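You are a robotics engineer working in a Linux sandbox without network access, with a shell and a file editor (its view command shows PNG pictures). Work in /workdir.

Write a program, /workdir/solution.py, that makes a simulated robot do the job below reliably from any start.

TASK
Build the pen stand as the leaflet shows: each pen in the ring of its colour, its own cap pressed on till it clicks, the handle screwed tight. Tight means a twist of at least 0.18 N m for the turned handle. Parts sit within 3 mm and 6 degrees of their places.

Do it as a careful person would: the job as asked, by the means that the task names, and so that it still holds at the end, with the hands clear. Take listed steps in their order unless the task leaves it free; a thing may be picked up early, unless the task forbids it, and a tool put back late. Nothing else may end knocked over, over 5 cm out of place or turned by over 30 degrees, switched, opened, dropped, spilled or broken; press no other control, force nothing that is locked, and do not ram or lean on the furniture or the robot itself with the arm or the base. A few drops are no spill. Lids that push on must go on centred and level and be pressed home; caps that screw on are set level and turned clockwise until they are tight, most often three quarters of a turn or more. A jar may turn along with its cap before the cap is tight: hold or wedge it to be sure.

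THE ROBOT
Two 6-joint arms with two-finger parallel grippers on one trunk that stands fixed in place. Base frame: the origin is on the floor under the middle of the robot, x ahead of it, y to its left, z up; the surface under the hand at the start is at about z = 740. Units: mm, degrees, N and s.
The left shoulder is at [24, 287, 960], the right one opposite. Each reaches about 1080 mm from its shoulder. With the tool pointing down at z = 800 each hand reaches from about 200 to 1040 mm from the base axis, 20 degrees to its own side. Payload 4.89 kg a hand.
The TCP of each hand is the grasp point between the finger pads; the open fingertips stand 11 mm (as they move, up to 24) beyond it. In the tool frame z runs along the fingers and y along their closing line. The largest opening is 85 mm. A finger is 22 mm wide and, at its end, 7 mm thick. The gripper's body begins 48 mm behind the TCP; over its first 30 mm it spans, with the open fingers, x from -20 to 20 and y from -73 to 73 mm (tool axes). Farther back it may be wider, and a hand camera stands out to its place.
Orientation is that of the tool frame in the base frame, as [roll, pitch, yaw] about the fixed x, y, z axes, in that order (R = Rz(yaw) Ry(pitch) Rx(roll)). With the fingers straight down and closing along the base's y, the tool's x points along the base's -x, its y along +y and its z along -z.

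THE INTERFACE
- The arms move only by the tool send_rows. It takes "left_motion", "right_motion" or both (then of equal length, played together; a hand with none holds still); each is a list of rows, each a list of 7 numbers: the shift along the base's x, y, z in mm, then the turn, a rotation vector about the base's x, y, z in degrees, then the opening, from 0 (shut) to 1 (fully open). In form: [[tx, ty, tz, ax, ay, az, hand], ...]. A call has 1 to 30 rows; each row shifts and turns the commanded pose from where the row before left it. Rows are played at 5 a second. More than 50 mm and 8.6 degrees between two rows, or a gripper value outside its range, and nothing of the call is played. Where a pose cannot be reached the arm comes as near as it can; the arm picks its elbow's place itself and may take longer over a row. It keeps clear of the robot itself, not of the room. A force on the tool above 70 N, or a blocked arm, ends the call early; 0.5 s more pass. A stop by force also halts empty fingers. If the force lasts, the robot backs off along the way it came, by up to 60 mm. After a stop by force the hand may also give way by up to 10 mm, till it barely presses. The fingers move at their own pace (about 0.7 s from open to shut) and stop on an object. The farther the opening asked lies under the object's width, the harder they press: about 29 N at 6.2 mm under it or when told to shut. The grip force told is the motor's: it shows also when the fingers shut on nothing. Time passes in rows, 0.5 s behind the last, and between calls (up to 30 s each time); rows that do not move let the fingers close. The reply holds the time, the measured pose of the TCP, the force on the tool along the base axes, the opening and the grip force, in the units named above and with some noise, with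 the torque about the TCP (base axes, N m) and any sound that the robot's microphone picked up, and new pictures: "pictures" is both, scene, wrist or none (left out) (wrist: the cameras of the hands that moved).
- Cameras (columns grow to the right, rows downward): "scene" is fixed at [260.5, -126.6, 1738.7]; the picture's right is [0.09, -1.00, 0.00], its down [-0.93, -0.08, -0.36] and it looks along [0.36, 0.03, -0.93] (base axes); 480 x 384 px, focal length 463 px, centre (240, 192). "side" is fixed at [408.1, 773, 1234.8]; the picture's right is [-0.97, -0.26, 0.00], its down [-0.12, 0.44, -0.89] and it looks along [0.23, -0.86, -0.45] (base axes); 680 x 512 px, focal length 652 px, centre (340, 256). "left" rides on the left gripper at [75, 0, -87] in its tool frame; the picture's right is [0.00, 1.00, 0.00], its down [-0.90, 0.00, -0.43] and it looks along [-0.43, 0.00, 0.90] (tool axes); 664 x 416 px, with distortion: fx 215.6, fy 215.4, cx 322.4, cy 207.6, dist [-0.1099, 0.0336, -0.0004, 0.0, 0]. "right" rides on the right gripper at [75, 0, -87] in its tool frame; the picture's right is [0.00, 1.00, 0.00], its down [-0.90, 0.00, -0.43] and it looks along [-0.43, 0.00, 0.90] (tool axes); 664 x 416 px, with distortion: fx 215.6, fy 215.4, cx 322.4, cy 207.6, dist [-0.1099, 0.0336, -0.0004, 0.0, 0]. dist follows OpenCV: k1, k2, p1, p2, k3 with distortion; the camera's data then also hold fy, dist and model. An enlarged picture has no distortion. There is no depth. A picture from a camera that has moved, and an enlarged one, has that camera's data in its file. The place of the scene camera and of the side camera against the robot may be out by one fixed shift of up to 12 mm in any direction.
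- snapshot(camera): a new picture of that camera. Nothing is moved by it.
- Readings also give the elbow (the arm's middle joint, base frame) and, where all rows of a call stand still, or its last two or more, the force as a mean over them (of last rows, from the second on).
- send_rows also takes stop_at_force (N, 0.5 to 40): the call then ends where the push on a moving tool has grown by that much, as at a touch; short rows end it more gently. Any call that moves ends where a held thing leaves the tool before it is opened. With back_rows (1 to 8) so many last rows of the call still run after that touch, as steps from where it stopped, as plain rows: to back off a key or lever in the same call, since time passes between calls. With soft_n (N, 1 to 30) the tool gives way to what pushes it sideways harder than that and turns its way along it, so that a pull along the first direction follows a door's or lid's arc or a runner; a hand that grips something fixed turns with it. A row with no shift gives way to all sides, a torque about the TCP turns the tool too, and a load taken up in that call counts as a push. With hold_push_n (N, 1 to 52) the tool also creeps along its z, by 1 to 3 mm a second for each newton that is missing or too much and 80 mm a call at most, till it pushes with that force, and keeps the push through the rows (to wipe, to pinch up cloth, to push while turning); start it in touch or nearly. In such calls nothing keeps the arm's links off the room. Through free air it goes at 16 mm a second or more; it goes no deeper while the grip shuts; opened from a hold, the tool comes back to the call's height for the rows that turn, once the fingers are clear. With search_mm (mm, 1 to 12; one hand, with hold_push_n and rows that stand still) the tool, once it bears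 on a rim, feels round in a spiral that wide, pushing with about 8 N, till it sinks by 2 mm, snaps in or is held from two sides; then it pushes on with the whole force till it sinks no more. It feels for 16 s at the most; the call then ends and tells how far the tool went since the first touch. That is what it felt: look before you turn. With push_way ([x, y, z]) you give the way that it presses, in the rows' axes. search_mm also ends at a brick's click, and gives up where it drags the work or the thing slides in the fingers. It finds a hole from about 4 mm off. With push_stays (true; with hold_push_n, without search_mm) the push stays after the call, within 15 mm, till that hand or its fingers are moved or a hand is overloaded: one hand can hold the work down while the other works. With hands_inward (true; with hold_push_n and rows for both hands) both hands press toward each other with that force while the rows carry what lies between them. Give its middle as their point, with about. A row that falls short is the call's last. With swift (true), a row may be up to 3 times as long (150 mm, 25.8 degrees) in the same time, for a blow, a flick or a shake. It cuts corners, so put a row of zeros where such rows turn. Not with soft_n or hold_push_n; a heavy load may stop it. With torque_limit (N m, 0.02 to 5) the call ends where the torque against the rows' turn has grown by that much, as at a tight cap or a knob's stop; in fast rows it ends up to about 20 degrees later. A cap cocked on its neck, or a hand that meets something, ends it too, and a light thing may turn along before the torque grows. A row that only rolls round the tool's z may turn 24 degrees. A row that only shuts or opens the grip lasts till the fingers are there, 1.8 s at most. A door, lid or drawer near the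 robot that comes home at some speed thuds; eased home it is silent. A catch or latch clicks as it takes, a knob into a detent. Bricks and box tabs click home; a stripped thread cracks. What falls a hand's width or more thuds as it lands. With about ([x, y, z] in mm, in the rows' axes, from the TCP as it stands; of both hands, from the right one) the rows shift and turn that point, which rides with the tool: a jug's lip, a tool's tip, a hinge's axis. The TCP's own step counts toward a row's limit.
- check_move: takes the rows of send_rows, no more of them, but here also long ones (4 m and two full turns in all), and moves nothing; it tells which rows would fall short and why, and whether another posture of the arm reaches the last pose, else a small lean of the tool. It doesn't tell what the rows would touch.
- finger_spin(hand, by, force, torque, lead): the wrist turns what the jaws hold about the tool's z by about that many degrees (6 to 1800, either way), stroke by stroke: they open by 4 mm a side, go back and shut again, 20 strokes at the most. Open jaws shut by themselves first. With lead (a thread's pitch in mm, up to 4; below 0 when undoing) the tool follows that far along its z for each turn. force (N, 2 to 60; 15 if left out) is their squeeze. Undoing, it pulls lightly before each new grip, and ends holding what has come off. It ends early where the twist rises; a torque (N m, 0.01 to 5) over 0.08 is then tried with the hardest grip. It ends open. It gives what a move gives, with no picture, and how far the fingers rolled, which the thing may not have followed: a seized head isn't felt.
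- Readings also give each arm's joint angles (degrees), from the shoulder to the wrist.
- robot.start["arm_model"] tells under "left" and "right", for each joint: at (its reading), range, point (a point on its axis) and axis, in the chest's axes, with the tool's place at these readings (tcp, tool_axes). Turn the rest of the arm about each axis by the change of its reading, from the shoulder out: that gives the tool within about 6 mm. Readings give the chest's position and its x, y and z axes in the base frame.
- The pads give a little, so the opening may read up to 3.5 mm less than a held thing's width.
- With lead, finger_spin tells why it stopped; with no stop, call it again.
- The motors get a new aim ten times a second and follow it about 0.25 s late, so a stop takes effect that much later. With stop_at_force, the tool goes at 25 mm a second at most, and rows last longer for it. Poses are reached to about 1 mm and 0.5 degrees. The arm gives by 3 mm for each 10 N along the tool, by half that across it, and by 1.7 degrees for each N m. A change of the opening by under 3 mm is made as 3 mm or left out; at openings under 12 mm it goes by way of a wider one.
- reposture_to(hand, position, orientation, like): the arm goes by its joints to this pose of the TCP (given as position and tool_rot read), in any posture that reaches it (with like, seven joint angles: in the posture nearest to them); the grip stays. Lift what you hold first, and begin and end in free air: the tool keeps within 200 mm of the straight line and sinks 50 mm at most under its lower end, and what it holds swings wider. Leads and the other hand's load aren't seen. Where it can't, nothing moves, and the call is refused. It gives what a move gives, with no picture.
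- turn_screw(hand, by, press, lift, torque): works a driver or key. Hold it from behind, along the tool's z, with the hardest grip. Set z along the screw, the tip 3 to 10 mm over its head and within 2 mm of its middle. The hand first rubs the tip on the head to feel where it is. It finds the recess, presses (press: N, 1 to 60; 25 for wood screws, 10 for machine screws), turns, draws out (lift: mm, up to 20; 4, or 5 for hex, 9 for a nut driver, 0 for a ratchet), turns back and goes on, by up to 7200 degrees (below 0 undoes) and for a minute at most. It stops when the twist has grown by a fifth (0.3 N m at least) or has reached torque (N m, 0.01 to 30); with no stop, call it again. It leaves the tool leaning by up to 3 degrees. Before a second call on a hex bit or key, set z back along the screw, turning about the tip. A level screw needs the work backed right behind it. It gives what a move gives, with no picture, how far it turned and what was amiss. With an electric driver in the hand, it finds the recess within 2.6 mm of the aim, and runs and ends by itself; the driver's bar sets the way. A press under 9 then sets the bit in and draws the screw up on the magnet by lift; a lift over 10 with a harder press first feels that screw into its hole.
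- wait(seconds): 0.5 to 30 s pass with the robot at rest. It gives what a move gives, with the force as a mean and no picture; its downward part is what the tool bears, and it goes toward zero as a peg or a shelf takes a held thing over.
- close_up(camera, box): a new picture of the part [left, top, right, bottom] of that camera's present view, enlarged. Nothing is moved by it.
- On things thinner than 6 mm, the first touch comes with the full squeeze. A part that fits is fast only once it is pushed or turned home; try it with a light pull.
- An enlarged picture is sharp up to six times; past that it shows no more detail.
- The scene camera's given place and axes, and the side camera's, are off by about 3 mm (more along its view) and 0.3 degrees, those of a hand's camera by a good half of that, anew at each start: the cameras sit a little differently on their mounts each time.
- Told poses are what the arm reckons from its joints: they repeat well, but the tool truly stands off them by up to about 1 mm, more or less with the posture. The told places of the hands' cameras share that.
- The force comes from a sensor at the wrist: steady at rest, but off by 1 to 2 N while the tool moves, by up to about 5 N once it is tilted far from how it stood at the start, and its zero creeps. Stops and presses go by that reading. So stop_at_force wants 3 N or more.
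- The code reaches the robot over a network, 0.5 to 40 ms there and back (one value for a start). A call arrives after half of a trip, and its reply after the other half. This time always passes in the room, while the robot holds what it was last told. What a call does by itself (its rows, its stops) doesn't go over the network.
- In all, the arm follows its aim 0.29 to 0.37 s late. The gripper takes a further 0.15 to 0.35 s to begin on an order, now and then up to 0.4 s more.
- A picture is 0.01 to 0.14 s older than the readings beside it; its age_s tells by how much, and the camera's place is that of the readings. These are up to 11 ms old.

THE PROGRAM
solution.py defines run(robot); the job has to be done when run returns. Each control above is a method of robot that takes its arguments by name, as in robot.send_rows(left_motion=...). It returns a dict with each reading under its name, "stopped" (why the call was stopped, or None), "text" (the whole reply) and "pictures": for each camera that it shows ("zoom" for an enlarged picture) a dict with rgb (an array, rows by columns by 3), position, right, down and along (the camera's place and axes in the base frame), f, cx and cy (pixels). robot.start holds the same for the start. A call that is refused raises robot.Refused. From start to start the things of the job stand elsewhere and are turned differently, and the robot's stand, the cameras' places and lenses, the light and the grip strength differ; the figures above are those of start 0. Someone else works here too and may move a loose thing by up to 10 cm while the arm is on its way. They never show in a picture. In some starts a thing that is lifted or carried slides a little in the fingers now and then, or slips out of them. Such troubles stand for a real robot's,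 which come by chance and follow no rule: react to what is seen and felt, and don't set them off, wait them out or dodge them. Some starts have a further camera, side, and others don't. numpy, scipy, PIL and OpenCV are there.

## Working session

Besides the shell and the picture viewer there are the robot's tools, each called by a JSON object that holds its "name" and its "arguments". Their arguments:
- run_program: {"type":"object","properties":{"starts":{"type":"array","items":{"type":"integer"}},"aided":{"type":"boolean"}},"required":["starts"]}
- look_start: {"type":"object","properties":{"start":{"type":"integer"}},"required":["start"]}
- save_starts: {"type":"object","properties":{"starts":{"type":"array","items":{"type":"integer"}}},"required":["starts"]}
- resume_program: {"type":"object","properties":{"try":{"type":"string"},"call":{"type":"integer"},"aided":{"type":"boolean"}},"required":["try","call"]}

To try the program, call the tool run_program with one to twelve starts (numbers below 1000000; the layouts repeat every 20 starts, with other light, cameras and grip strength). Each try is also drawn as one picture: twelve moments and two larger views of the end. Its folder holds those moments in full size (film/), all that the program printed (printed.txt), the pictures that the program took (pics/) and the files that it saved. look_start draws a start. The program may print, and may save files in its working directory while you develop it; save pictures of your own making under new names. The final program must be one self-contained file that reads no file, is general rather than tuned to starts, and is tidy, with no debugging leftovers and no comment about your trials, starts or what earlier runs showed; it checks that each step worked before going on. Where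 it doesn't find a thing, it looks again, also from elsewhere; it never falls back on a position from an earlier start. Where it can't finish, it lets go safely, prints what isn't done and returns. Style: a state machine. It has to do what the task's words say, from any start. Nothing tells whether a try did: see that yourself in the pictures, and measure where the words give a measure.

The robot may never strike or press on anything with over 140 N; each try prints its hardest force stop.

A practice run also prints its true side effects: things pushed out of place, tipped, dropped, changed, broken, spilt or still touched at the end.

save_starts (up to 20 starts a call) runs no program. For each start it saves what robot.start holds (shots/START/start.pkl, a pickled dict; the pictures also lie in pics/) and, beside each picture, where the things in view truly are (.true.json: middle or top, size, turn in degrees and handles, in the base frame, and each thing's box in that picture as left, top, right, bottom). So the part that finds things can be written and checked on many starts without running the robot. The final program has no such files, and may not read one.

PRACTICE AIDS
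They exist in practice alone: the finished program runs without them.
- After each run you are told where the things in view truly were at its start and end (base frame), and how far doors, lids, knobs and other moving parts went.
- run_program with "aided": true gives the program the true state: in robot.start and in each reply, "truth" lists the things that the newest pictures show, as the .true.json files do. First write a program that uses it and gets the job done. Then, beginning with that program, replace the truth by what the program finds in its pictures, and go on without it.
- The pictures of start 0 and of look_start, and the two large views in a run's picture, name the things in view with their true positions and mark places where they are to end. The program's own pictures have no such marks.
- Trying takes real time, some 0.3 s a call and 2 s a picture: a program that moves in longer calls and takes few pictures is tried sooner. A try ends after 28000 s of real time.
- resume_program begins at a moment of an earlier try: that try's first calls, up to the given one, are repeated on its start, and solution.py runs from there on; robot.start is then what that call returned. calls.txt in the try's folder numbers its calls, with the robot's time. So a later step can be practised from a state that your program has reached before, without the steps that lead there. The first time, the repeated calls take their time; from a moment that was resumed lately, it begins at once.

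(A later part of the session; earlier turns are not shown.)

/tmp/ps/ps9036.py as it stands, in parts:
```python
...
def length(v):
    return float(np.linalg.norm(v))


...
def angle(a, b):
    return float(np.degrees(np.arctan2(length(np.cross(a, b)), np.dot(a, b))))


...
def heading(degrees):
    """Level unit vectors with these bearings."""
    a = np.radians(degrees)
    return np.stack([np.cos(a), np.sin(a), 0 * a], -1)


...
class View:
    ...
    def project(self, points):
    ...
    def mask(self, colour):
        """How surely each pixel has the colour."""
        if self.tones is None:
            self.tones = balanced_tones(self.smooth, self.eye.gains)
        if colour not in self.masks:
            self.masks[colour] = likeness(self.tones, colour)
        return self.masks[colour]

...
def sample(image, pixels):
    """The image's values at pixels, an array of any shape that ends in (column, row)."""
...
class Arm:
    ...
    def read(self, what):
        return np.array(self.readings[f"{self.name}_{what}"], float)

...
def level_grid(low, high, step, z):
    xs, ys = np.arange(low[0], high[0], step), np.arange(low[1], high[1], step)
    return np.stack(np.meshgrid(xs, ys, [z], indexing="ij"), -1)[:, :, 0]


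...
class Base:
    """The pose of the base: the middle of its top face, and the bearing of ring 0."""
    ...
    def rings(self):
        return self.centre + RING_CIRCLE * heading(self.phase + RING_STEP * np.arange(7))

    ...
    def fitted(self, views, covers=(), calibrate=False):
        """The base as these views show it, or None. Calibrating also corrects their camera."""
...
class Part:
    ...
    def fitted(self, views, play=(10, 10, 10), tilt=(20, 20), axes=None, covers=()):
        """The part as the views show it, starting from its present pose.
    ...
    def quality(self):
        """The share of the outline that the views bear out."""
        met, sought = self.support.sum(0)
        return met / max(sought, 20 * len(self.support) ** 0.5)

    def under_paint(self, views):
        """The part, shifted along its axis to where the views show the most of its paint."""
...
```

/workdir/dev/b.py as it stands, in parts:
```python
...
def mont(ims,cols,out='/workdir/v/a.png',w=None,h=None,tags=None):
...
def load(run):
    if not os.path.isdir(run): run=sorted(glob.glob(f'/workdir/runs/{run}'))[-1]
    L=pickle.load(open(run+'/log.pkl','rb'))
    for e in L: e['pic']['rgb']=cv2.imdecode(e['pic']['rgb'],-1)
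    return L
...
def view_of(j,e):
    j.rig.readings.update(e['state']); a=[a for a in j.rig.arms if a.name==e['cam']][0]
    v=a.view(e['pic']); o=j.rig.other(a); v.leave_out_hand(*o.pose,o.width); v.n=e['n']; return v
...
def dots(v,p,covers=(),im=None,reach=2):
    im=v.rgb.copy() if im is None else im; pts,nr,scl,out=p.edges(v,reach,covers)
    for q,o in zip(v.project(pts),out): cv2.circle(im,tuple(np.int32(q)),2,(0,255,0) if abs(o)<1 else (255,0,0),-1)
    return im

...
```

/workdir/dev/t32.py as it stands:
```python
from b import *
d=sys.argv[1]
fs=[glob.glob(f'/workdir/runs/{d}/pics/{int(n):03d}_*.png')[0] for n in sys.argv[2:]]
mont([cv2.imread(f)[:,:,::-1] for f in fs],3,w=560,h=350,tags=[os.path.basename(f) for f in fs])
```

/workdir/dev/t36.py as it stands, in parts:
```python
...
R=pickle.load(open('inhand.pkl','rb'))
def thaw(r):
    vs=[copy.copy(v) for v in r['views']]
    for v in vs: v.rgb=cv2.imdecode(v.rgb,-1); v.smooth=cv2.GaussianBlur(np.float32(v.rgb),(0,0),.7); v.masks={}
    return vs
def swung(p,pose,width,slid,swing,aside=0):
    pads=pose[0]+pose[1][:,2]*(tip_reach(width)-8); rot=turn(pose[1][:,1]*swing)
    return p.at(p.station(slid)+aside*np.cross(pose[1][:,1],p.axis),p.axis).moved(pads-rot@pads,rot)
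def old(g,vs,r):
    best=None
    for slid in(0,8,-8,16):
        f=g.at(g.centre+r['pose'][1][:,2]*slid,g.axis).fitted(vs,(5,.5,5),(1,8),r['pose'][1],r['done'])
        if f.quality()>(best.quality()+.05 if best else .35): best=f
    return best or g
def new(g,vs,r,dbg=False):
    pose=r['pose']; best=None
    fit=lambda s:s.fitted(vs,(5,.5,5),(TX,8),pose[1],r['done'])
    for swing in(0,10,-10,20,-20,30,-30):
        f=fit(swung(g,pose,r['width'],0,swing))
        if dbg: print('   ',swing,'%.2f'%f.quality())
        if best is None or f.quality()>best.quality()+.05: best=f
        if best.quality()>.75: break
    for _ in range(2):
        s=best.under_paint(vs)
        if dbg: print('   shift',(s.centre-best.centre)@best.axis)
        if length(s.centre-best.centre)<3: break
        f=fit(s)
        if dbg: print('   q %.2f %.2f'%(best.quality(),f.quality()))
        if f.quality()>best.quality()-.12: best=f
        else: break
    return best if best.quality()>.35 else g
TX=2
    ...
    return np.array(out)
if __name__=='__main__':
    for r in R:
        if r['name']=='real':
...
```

```bash
cd /workdir/dev; cat > t38.py <<'EOF'
from t36 import *
ims=[]
for i in map(int,sys.argv[1:]):
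    r=R[i]; vs=thaw(r); rng=np.random.default_rng(i); g=r['guess']; ref=old(g,vs,r)
    slid,swing=rng.uniform(0,30 if g.shape is PEN else 14),rng.uniform(-20,20); print(i,slid,swing)
    s=swung(swung(ref,r['pose'],r['width'],0,-swing),r['pose'],r['width'],-slid,0)
    h=new(s,vs,r,True); print((h.centre-ref.centre)@r['pose'][1],angle(h.axis,ref.axis),h.support.ravel())
    ims+=[dots(v,h) for v in vs]
mont(ims,4,w=480)
EOF
python t38.py 92 158 159 417 332 8
```

```text
92 18.02592888555286 -16.96592561006547
    0 0.26
    10 0.21
    -10 0.59
    20 0.20
    -20 0.52
    30 0.16
    -30 0.65
   shift 30.99999999999995
   q 0.65 0.40
[  5.33  -0.43 -38.47] 8.079555985155688 [10 14 18 29]
158 29.073944024871626 11.152708624117167
    0 0.78
   shift 44.99999999999996
   q 0.78 0.53
[  1.5   -0.18 -45.51] 2.4045915101662723 [12 14 19 26]
159 24.29823243207234 3.056087730785638
    0 0.54
    10 0.59
    -10 0.75
    20 0.32
    -20 0.24
    30 0.27
    -30 0.07
   shift 44.99999999999994
   q 0.75 0.51
[  3.68   0.2  -47.42] 4.36079686913449 [12 15 15 21]
417 28.584269901066747 -2.77285015989127
    0 0.63
    10 0.64
    -10 0.55
    20 0.33
    -20 0.85
   shift 45.0
   q 0.85 0.59
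[  3.98  -0.4  -50.76] 4.373645196603923 [11 11 17 22]
332 1.8214184469392265 10.547807025291945
    0 0.73
    10 0.68
    -10 0.71
    20 0.71
    -20 0.73
    30 0.56
    -30 0.71
   shift -22.999999999999996
   q 0.73 0.18
[  2.61  -0.02 -13.86] 18.436060866274424 [52 52 19 45]
8 9.80916829816682 19.49107373351702
    0 0.24
    10 0.50
    -10 0.09
    20 0.52
    -20 0.08
    30 0.27
    -30 0.08
   shift -1.999999999999947
[ 0.64  0.35 -3.15] 6.042835442851592 [20 32 27 62]
```

View /workdir/v/a.png

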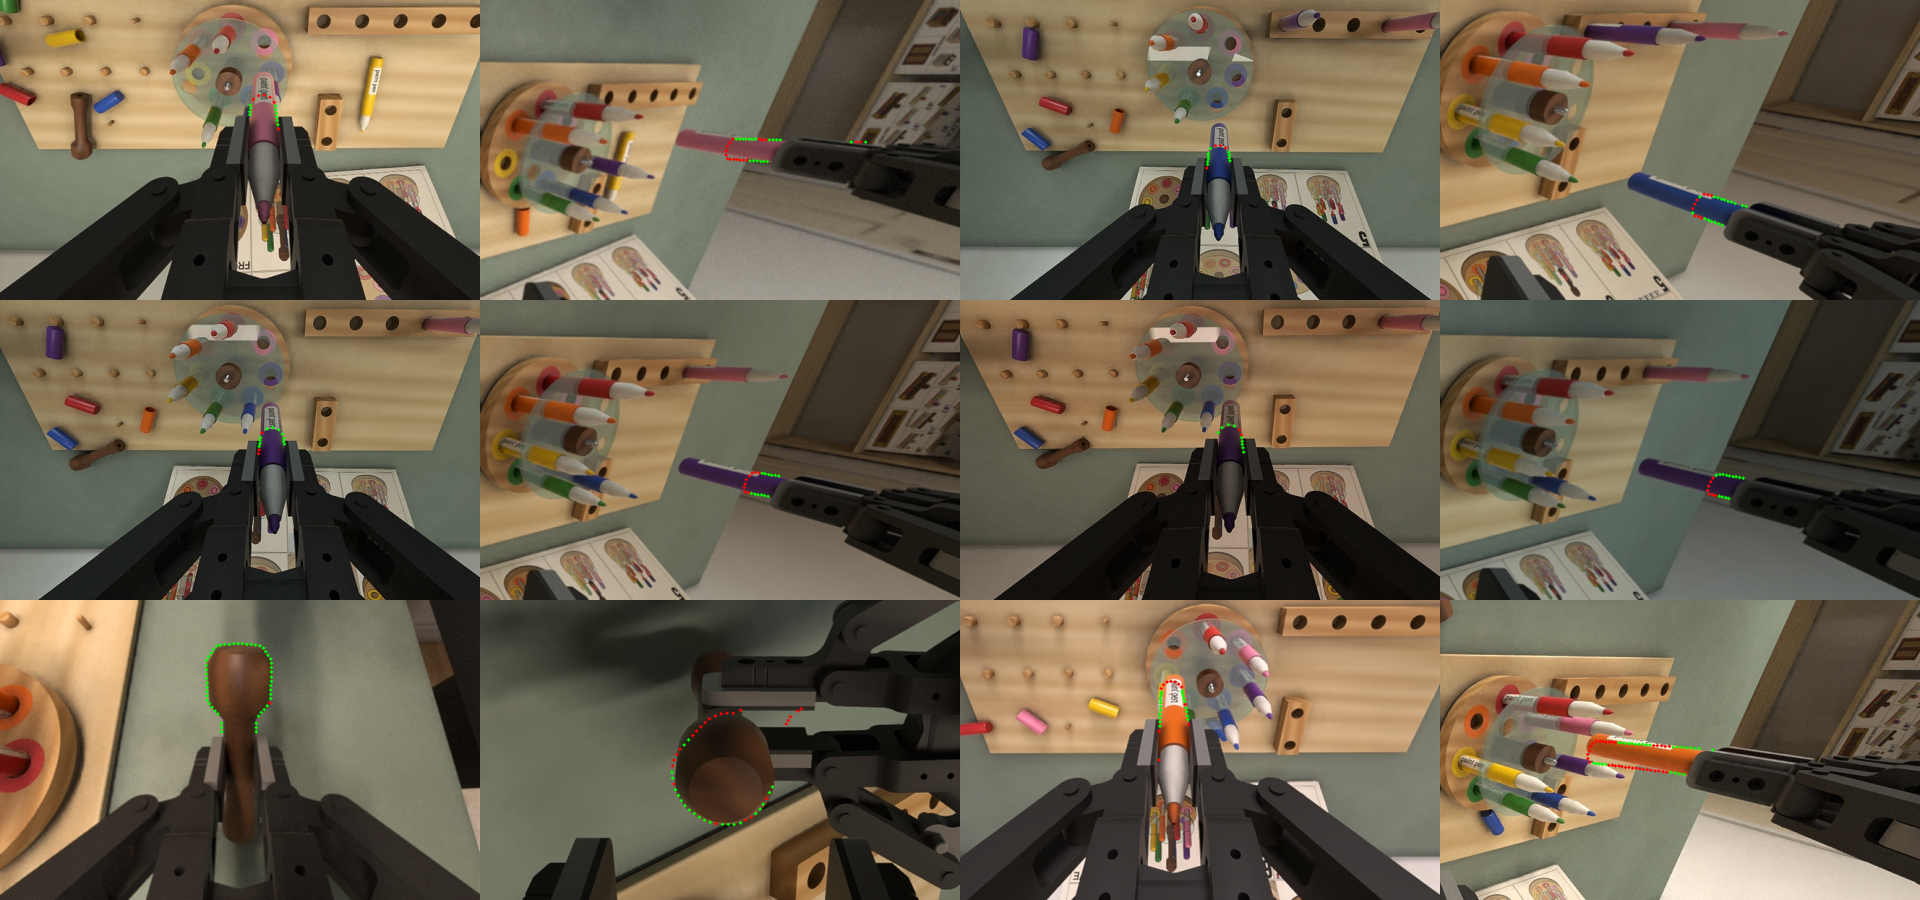

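```bash
cd /workdir/dev; python - <<'EOF'
s=open('t36.py').read()
i=s.index('def new('); j=s.index('TX=2')
s=s[:i]+'''def new(g,vs,r,dbg=False):
    pose=r['pose']; best=None
    fit=lambda s:s.fitted(vs,(5,.5,5),(TX,8),pose[1],r['done'])
    merit=lambda p:p.support.sum(0)@[3,-1]
    F={k:fit(swung(g,pose,r['width'],0,k)) for k in range(-30,31,10)}
    if dbg: print({k:int(merit(f)) for k,f in F.items()})
    best=F[max(F,key=lambda k:merit(F[k])-abs(k))]
    for _ in range(2):
        f=fit(best.under_paint(vs))
        if dbg: print('   shift %.0f'%((f.centre-best.centre)@best.axis),merit(best),merit(f))
        if merit(f)>merit(best): best=f
    return best if best.quality()>.35 else g
'''+s[j:]
open('t36.py','w').write(s)
EOF
time python t36.py 4
```

```text
031_start212 154 [ 8.59  3.4  32.69] 12.3 0.77 0.43
031_start212 160 [2.73 0.52 5.25] 12.9 0.78 0.39
031_start212 165 [ 8.52  3.36 32.94] 12.8 0.87 0.41
031_start212 168 [10.64  3.48 32.29] 15.9 0.89 0.43
031_start217 226 [ 8.62  0.83 30.85] 11.2 0.88 0.61
('hand_over', 'cap') 17 bad: new/nominal 1 new/slid 1 
    252 1 [3.59 0.4  3.07 0.  ] ref [0.78 0.39] 
    252 3 [0.04 7.84 8.36 0.39] ref [0.78 0.39]
('hand_over', 'handle') 5 bad: new/nominal 1 new/slid 1 
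    332 1 [ 7.4   0.43 -1.    0.8 ] ref [-1.    0.66] 
    332 3 [31.16  5.89 -1.    0.73] ref [-1.    0.66]
('hand_over', 'pen') 7 bad: new/nominal 0 new/slid 1 
    58 3 [ 0.5   6.14 36.45  0.74] ref [30.31  0.73]
('hand_over', 'sleeve') 1 bad: new/nominal 0 new/slid 0
('insert', 'cap') 37 bad: new/nominal 0 new/slid 0
('insert', 'disc') 3 bad: new/nominal 0 new/slid 0
('insert', 'handle') 5 bad: new/nominal 0 new/slid 0
('insert', 'pen') 149 bad: new/nominal 3 new/slid 9 
    56 3 [2.58 0.63 0.45 0.6 ] ref [1.08 0.65] 
    63 1 [ 2.24 18.55  0.69  0.68] ref [18.26  0.38] 
    63 3 [ 1.57 20.17  2.12  0.79] ref [18.26  0.38] 
    68 3 [1.13 5.21 6.87 0.83] ref [1.91 0.81] 
    76 1 [2.63 2.08 1.17 0.67] ref [2.   0.62] 
    76 3 [2.64 2.22 1.23 0.57] ref [2.   0.62] 
    130 1 [3.74 1.81 3.19 0.78] ref [1.45 0.79] 
    130 3 [3.17 1.49 2.87 0.79] ref [1.45 0.79] 
    158 3 [4.08 2.12 1.68 0.55] ref [1.51 0.7 ] 
    338 3 [3.44 1.4  1.08 0.91] ref [2.42 0.82] 
    340 3 [ 2.42 24.8  26.75  0.57] ref [2.14 0.66] 
    394 3 [2.9  0.73 1.02 0.61] ref [1.77 0.58]
('insert', 'sleeve') 8 bad: new/nominal 0 new/slid 0
real	4m7.786s
user	7m52.766s
sys	0m2.405s
```

```bash
cd /workdir/dev; python - <<'EOF'
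s=open('t36.py').read()
i=s.index('    for _ in range(2):\n        f=fit(best.under'); j=s.index('TX=2')
s=s[:i]+'''    for _ in range(2):
        s=best.under_paint(vs)
        if length(s.centre-g.centre)>3 or angle(s.axis,g.axis)>4:
            f=fit(s)
            if dbg: print('   shift %.0f'%((f.centre-best.centre)@best.axis),merit(best),merit(f))
            if f.quality()>min(.5,best.quality()): best=f
    return best if best.quality()>.35 else g
'''+s[j:].replace('TX=2','TX=1.2')
s=s.replace("if __name__=='__main__':","if __name__=='__main__':\n    cv2.setNumThreads(1)")
open('t36.py','w').write(s)
EOF
time python t36.py 4
```

```text
031_start212 154 [ 8.59  3.46 32.73] 12.4 0.75 0.75
031_start212 160 [ 8.61  3.56 33.  ] 12.7 0.71 0.74
031_start212 165 [ 8.49  3.51 33.06] 12.8 0.87 0.71
031_start212 168 [10.65  3.45 32.26] 15.9 0.88 0.38
031_start217 226 [ 8.62  0.84 30.88] 11.2 0.88 0.55
('hand_over', 'cap') 17 bad: new/nominal 0 new/slid 0
('hand_over', 'handle') 5 bad: new/nominal 1 new/slid 1 
    332 1 [ 7.38  0.43 -1.    0.8 ] ref [-1.    0.66] 
    332 3 [30.99  5.84 -1.    0.73] ref [-1.    0.66]
('hand_over', 'pen') 7 bad: new/nominal 1 new/slid 1 
    58 1 [ 0.11  3.78 34.09  0.77] ref [30.31  0.73] 
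    58 3 [ 0.68  4.57 34.88  0.74] ref [30.31  0.73]
('hand_over', 'sleeve') 1 bad: new/nominal 0 new/slid 0
('insert', 'cap') 37 bad: new/nominal 0 new/slid 0
('insert', 'disc') 3 bad: new/nominal 0 new/slid 0
('insert', 'handle') 5 bad: new/nominal 0 new/slid 0
('insert', 'pen') 149 bad: new/nominal 1 new/slid 5 
    63 1 [ 3.09 18.16  0.54  0.7 ] ref [18.26  0.38] 
    63 3 [ 1.91 20.35  2.35  0.75] ref [18.26  0.38] 
    66 3 [2.72 1.59 0.61 0.63] ref [1.12 0.81] 
    130 3 [3.42 1.63 3.02 0.77] ref [1.45 0.79] 
    338 3 [3.41 1.38 1.08 0.91] ref [2.42 0.82] 
    340 3 [ 2.25 26.14 28.09  0.58] ref [2.14 0.66]
('insert', 'sleeve') 8 bad: new/nominal 0 new/slid 0
real	4m18.943s
user	8m1.947s
sys	0m2.725s
```

```bash
cd /workdir/dev; python - <<'EOF'
import glob,collections
c=collections.Counter(); t=collections.Counter()
for f in glob.glob('../runs/03[02]*/dev.txt')+glob.glob('../runs/02[89]*/dev.txt'):
    k=None
    for l in open(f):
        if not l.startswith(' '):
            w=l.split(); k=(w[0],[x for x in w if x in('pen','cap','handle','disc','sleeve')][:1]); k=(k[0],*k[1]); t[k]+=1
        elif 'base not tracked' in l: c[k]+=1
for k in c: print(k,c[k],t[k])
EOF
cat t28.py; python t32.py 031_start217 $(ls ../runs/031_start217/pics/*.png | tail -9 | xargs -n1 basename | cut -c1-3)
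```

```text
('insert', 'pen') 71 119
('insert', 'handle') 12 13
('insert', 'cap') 21 93
('verify', 'handle') 1 13
# stand_shows on all stand views
from b import *
num=lambda p:int(os.path.basename(p).split('_')[0])
def counts(self,views):
    o=[]
    for colour, ring in zip(self.ring_names, self.base.rings()):
        tops = [p for p in self.done if p.colour == colour]
        points = ring + 12.7 * heading(np.arange(0, 360, 45))
        if tops: points = tops[-1].station(np.arange(-15, 0, 3)[:, None])
        o.append(max(np.mean(sample(view.mask(colour), view.project(points))) for view in views))
    return int(np.sum(np.array(o)>.4))
for d in sorted(sum((glob.glob('/workdir/runs/'+g) for g in sys.argv[1:]),[])):
    L=load(d); o=[]; off=[]
    for f in sorted(glob.glob(d+'/states/*.pkl'),key=num):
        k=f.split('_')[-1][:-4]
        if k not in('insert','verify','survey'): continue
        j=pickle.load(open(f,'rb'))[0]; E=[e for e in L if e['n']>num(f)][:2]
        if len(E)<2 or not E[0]['tag'].startswith(k): continue
        V=[view_of(j,e) for e in E]; o.append(k[0]+str(counts(j.scene,V)))
        b=j.scene.base; j.scene.move_base(Base(b.centre+14*heading(np.random.rand()*360),b.phase)); off.append(counts(j.scene,V))
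    print(d[-11:],''.join(o),'| off',''.join(map(str,off)),flush=True)
```

View /workdir/v/a.png

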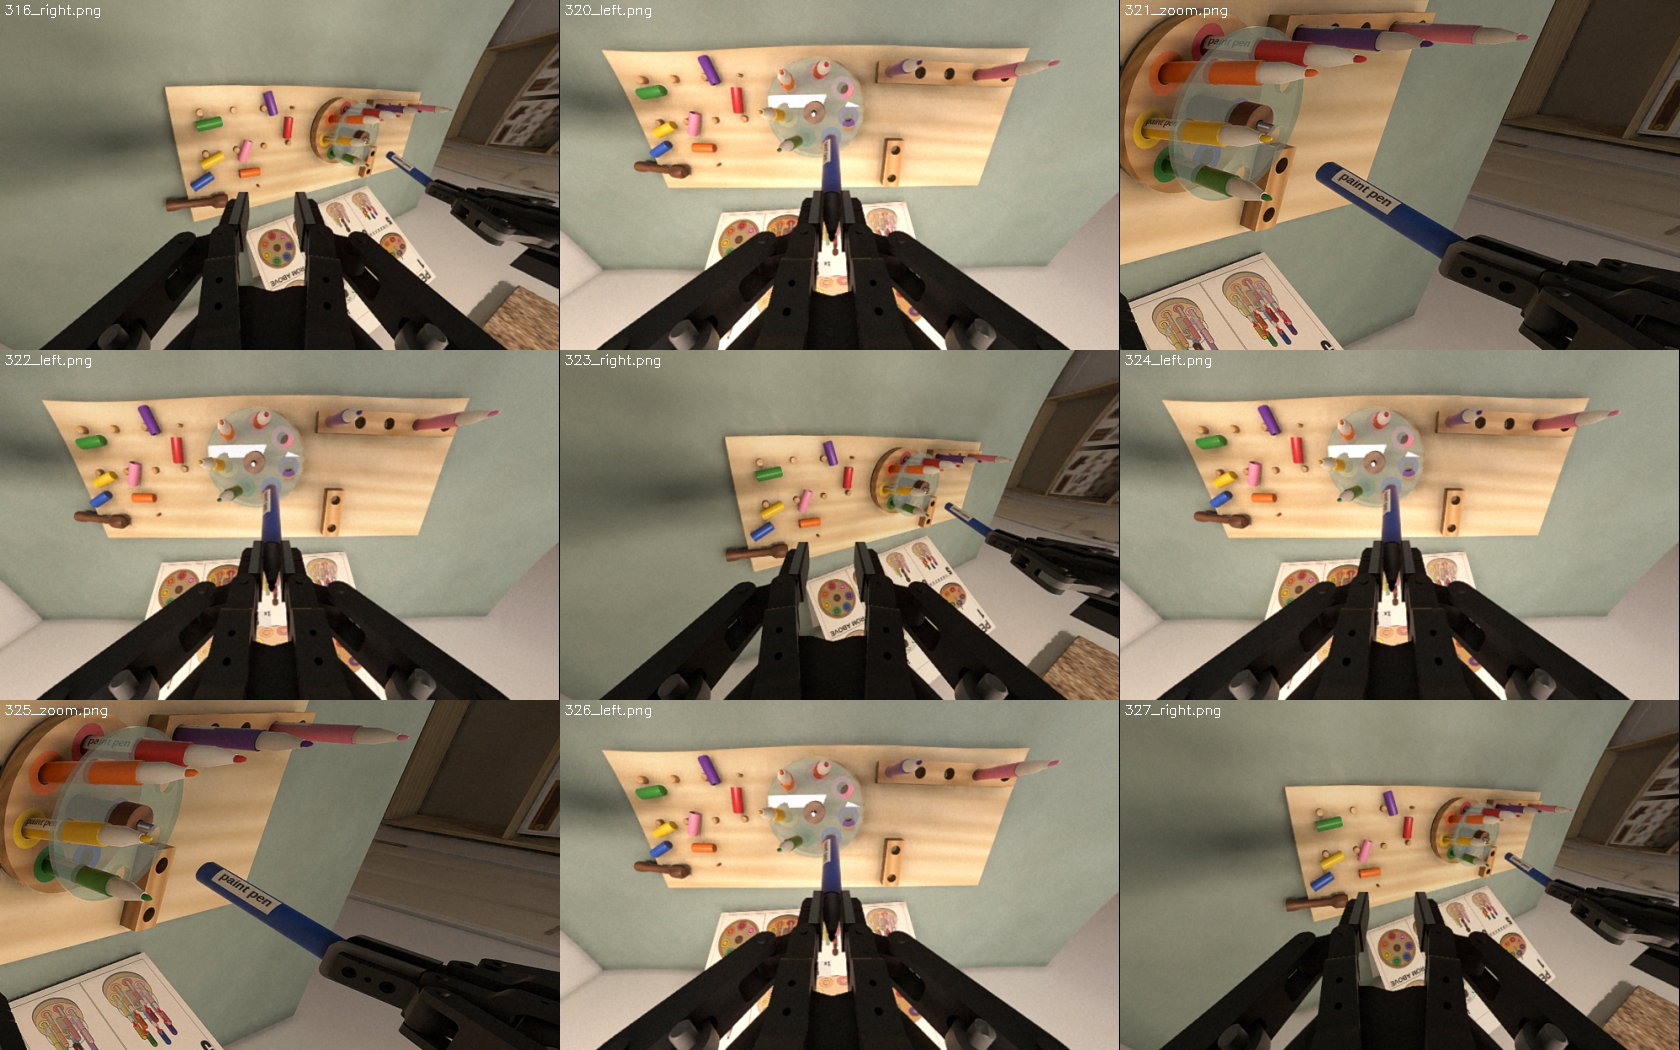

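```bash
cd /workdir/dev; cat > t39.py <<'EOF'
from b import *
from multiprocessing import Pool
import time
num=lambda p:int(os.path.basename(p).split('_')[0])
def maps_of(sc,views,grid):
    maps=[]
    for colour in sc.ring_names:
        marks=[12.7*heading(np.arange(0,360,45))]
        marks+=[UP*(p.shape.seat-np.linspace(*((-24,-6) if p.shape is PEN else (-15,15)),5)[:,None]) for p in sc.done if p.colour==colour]
        m=0
        for k in marks:
            for v in views:
                px=v.project(grid[...,None,:]+k)
                m=m+np.mean(sample(v.mask(colour)*v.open,px),-1)
        maps.append(m/len(views))
    return maps
def search(sc,views,reach=76,step=2.):
    b=sc.base; grid=level_grid(b.centre-reach,b.centre+reach+1,step,b.centre[2]); maps=maps_of(sc,views,grid); best=(0,)
    def at(B):
        px=((B.rings()-grid[0,0])/step)[:,1::-1]
        return np.mean([sample(np.float32(m),p) for m,p in zip(maps,px)])
    for ph in b.phase+np.arange(-20,21,2.):
        sh=np.rint(heading(ph+RING_STEP*np.arange(7))*RING_CIRCLE/step).astype(int)
        s=sum(np.roll(m,(-i,-j),(0,1)) for m,(i,j,_) in zip(maps,sh))/7
        i=np.unravel_index(np.argmax(s),s.shape)
        if s[i]>best[0]: best=(s[i],Base(grid[i],ph))
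    return best,at
def one(d):
    L=load(d); o=[]; rng=np.random.default_rng(1)
    for f in sorted(glob.glob(d+'/states/*.pkl'),key=num):
        k=f.split('_')[-1][:-4]
        if k not in('insert','verify','survey'): continue
        j=pickle.load(open(f,'rb'))[0]; E=[e for e in L if e['n']>num(f)][:2]
        if len(E)<2 or not E[0]['tag'].startswith(k): continue
        V=[view_of(j,e) for e in E]; sc=j.scene; b=sc.base
        (s,B),at=search(sc,V)
        o.append((k=='insert',len(sc.done),s,at(b),np.linalg.norm(B.rings()-b.rings(),axis=1).max(),at(Base(b.centre+5*heading(rng.uniform(0,360)),b.phase)),at(Base(b.centre+9*heading(rng.uniform(0,360)),b.phase)),at(Base(b.centre,b.phase+10))))
    return o
if __name__=='__main__':
    cv2.setNumThreads(1)
    A=np.array(sum(Pool(2).map(one,sorted(glob.glob('/workdir/runs/03[02]_*'))),[]))
    for ins in(1,0):
      for lo,hi in((0,1),(2,3),(4,6),(7,9),(10,17)):
        a=A[(A[:,0]==ins)&(A[:,1]>=lo)&(A[:,1]<=hi)]; q=lambda x:np.percentile(x,[0,50,100]).round(2)
        print(ins,lo,hi,len(a),'score',q(a[:,2]),'here/best',q(a[:,3]/a[:,2]),'off',q(a[:,4]),'5mm',q(a[:,5]/a[:,2]),'9mm',q(a[:,6]/a[:,2]),'10deg',q(a[:,7]/a[:,2]))
EOF
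time python t39.py
```

```text
1 0 1 16 score [0.48 0.7  0.92] here/best [0.94 0.97 0.99] off [0.   2.41 4.5 ] 5mm [0.5  0.66 0.94] 9mm [0.26 0.32 0.4 ] 10deg [0.29 0.33 0.37]
1 2 3 16 score [0.34 0.36 0.41] here/best [0.77 0.94 0.98] off [0.   2.86 6.18] 5mm [0.39 0.68 0.83] 9mm [0.26 0.34 0.46] 10deg [0.29 0.39 0.5 ]
1 4 6 24 score [0.43 0.54 0.68] here/best [0.82 0.89 0.95] off [ 2.    4.24 10.87] 5mm [0.56 0.78 0.89] 9mm [0.27 0.52 0.81] 10deg [0.43 0.5  0.6 ]
1 7 9 24 score [0.64 0.81 1.05] here/best [0.83 0.89 0.94] off [2.  4.  7.9] 5mm [0.7  0.89 0.95] 9mm [0.17 0.45 0.71] 10deg [0.38 0.43 0.55]
1 10 17 56 score [0.85 1.47 2.19] here/best [0.85 0.93 0.99] off [ 2.    5.38 12.19] 5mm [0.73 0.92 0.99] 9mm [0.18 0.67 0.83] 10deg [0.38 0.61 0.78]
0 0 1 16 score [0.91 0.95 0.97] here/best [0.98 0.99 1.  ] off [0.   2.   3.72] 5mm [0.53 0.61 0.76] 9mm [0.27 0.29 0.36] 10deg [0.31 0.32 0.34]
0 2 3 17 score [0.32 0.42 0.59] here/best [0.89 0.93 0.98] off [0.   2.83 5.72] 5mm [0.52 0.7  0.89] 9mm [0.29 0.36 0.57] 10deg [0.23 0.38 0.5 ]
0 4 6 24 score [0.49 0.57 0.74] here/best [0.75 0.88 0.96] off [ 1.75  8.47 11.42] 5mm [0.66 0.81 0.89] 9mm [0.25 0.58 0.75] 10deg [0.39 0.57 0.72]
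0 7 9 24 score [0.71 0.9  1.12] here/best [0.78 0.84 0.97] off [2.   4.47 7.72] 5mm [0.61 0.72 0.92] 9mm [0.19 0.48 0.7 ] 10deg [0.43 0.52 0.63]
0 10 17 66 score [0.95 1.61 2.18] here/best [0.81 0.94 0.99] off [ 2.    4.52 10.86] 5mm [0.72 0.93 0.99] 9mm [0.19 0.61 0.86] 10deg [0.43 0.65 0.85]
real	1m0.395s
user	1m45.555s
sys	0m2.236s
```

```bash
cd /workdir/dev; python - <<'EOF'
s=open('t39.py').read()
i=s.index("        marks=[12.7"); j=s.index("        m=0")
s=s[:i]+'''        sp=heading(np.arange(0,360,45))
        marks=[np.vstack([10.5*sp,15.5*heading(np.arange(22,360,45))])]
        marks+=[np.vstack([7*sp+UP*(p.shape.seat-k) for k in((-26,2) if p.shape is PEN else (-19,19))]) for p in sc.done if p.colour==colour]
'''+s[j:]
open('t39.py','w').write(s)
EOF
time python t39.py
```

```text
1 0 1 16 score [0.43 0.62 0.87] here/best [0.8  0.98 1.02] off [0.   0.   2.83] 5mm [0.63 0.67 0.82] 9mm [0.37 0.41 0.5 ] 10deg [0.37 0.4  0.42]
1 2 3 16 score [0.28 0.3  0.34] here/best [0.91 1.   1.03] off [0.   0.87 4.52] 5mm [0.56 0.7  0.8 ] 9mm [0.41 0.44 0.51] 10deg [0.39 0.45 0.54]
1 4 6 24 score [0.36 0.45 0.55] here/best [0.91 0.97 1.  ] off [0.   0.   3.72] 5mm [0.66 0.69 0.85] 9mm [0.41 0.53 0.63] 10deg [0.46 0.5  0.56]
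1 7 9 24 score [0.47 0.6  0.76] here/best [0.94 0.99 1.01] off [0.   0.   3.72] 5mm [0.59 0.72 0.79] 9mm [0.45 0.51 0.61] 10deg [0.5  0.55 0.6 ]
1 10 17 56 score [0.68 1.21 1.9 ] here/best [0.94 0.98 1.01] off [0.   0.   3.75] 5mm [0.65 0.77 0.93] 9mm [0.45 0.61 0.72] 10deg [0.54 0.61 0.68]
0 0 1 16 score [0.8  0.85 0.91] here/best [0.95 0.98 0.99] off [0. 0. 2.] 5mm [0.61 0.66 0.72] 9mm [0.35 0.38 0.46] 10deg [0.37 0.39 0.43]
0 2 3 17 score [0.27 0.37 0.47] here/best [0.97 0.98 1.04] off [0. 0. 0.] 5mm [0.64 0.67 0.76] 9mm [0.34 0.44 0.5 ] 10deg [0.35 0.44 0.49]
0 4 6 24 score [0.42 0.49 0.55] here/best [0.95 0.98 1.02] off [0.   0.   3.73] 5mm [0.62 0.69 0.74] 9mm [0.39 0.55 0.65] 10deg [0.43 0.49 0.57]
0 7 9 24 score [0.52 0.63 0.84] here/best [0.96 0.98 1.01] off [0. 0. 2.] 5mm [0.61 0.72 0.82] 9mm [0.43 0.52 0.64] 10deg [0.49 0.55 0.59]
0 10 17 66 score [0.71 1.36 1.93] here/best [0.9  0.99 1.01] off [0.   0.   4.57] 5mm [0.66 0.78 0.89] 9mm [0.45 0.58 0.73] 10deg [0.52 0.61 0.66]
real	1m28.157s
user	2m30.674s
sys	0m1.276s
```

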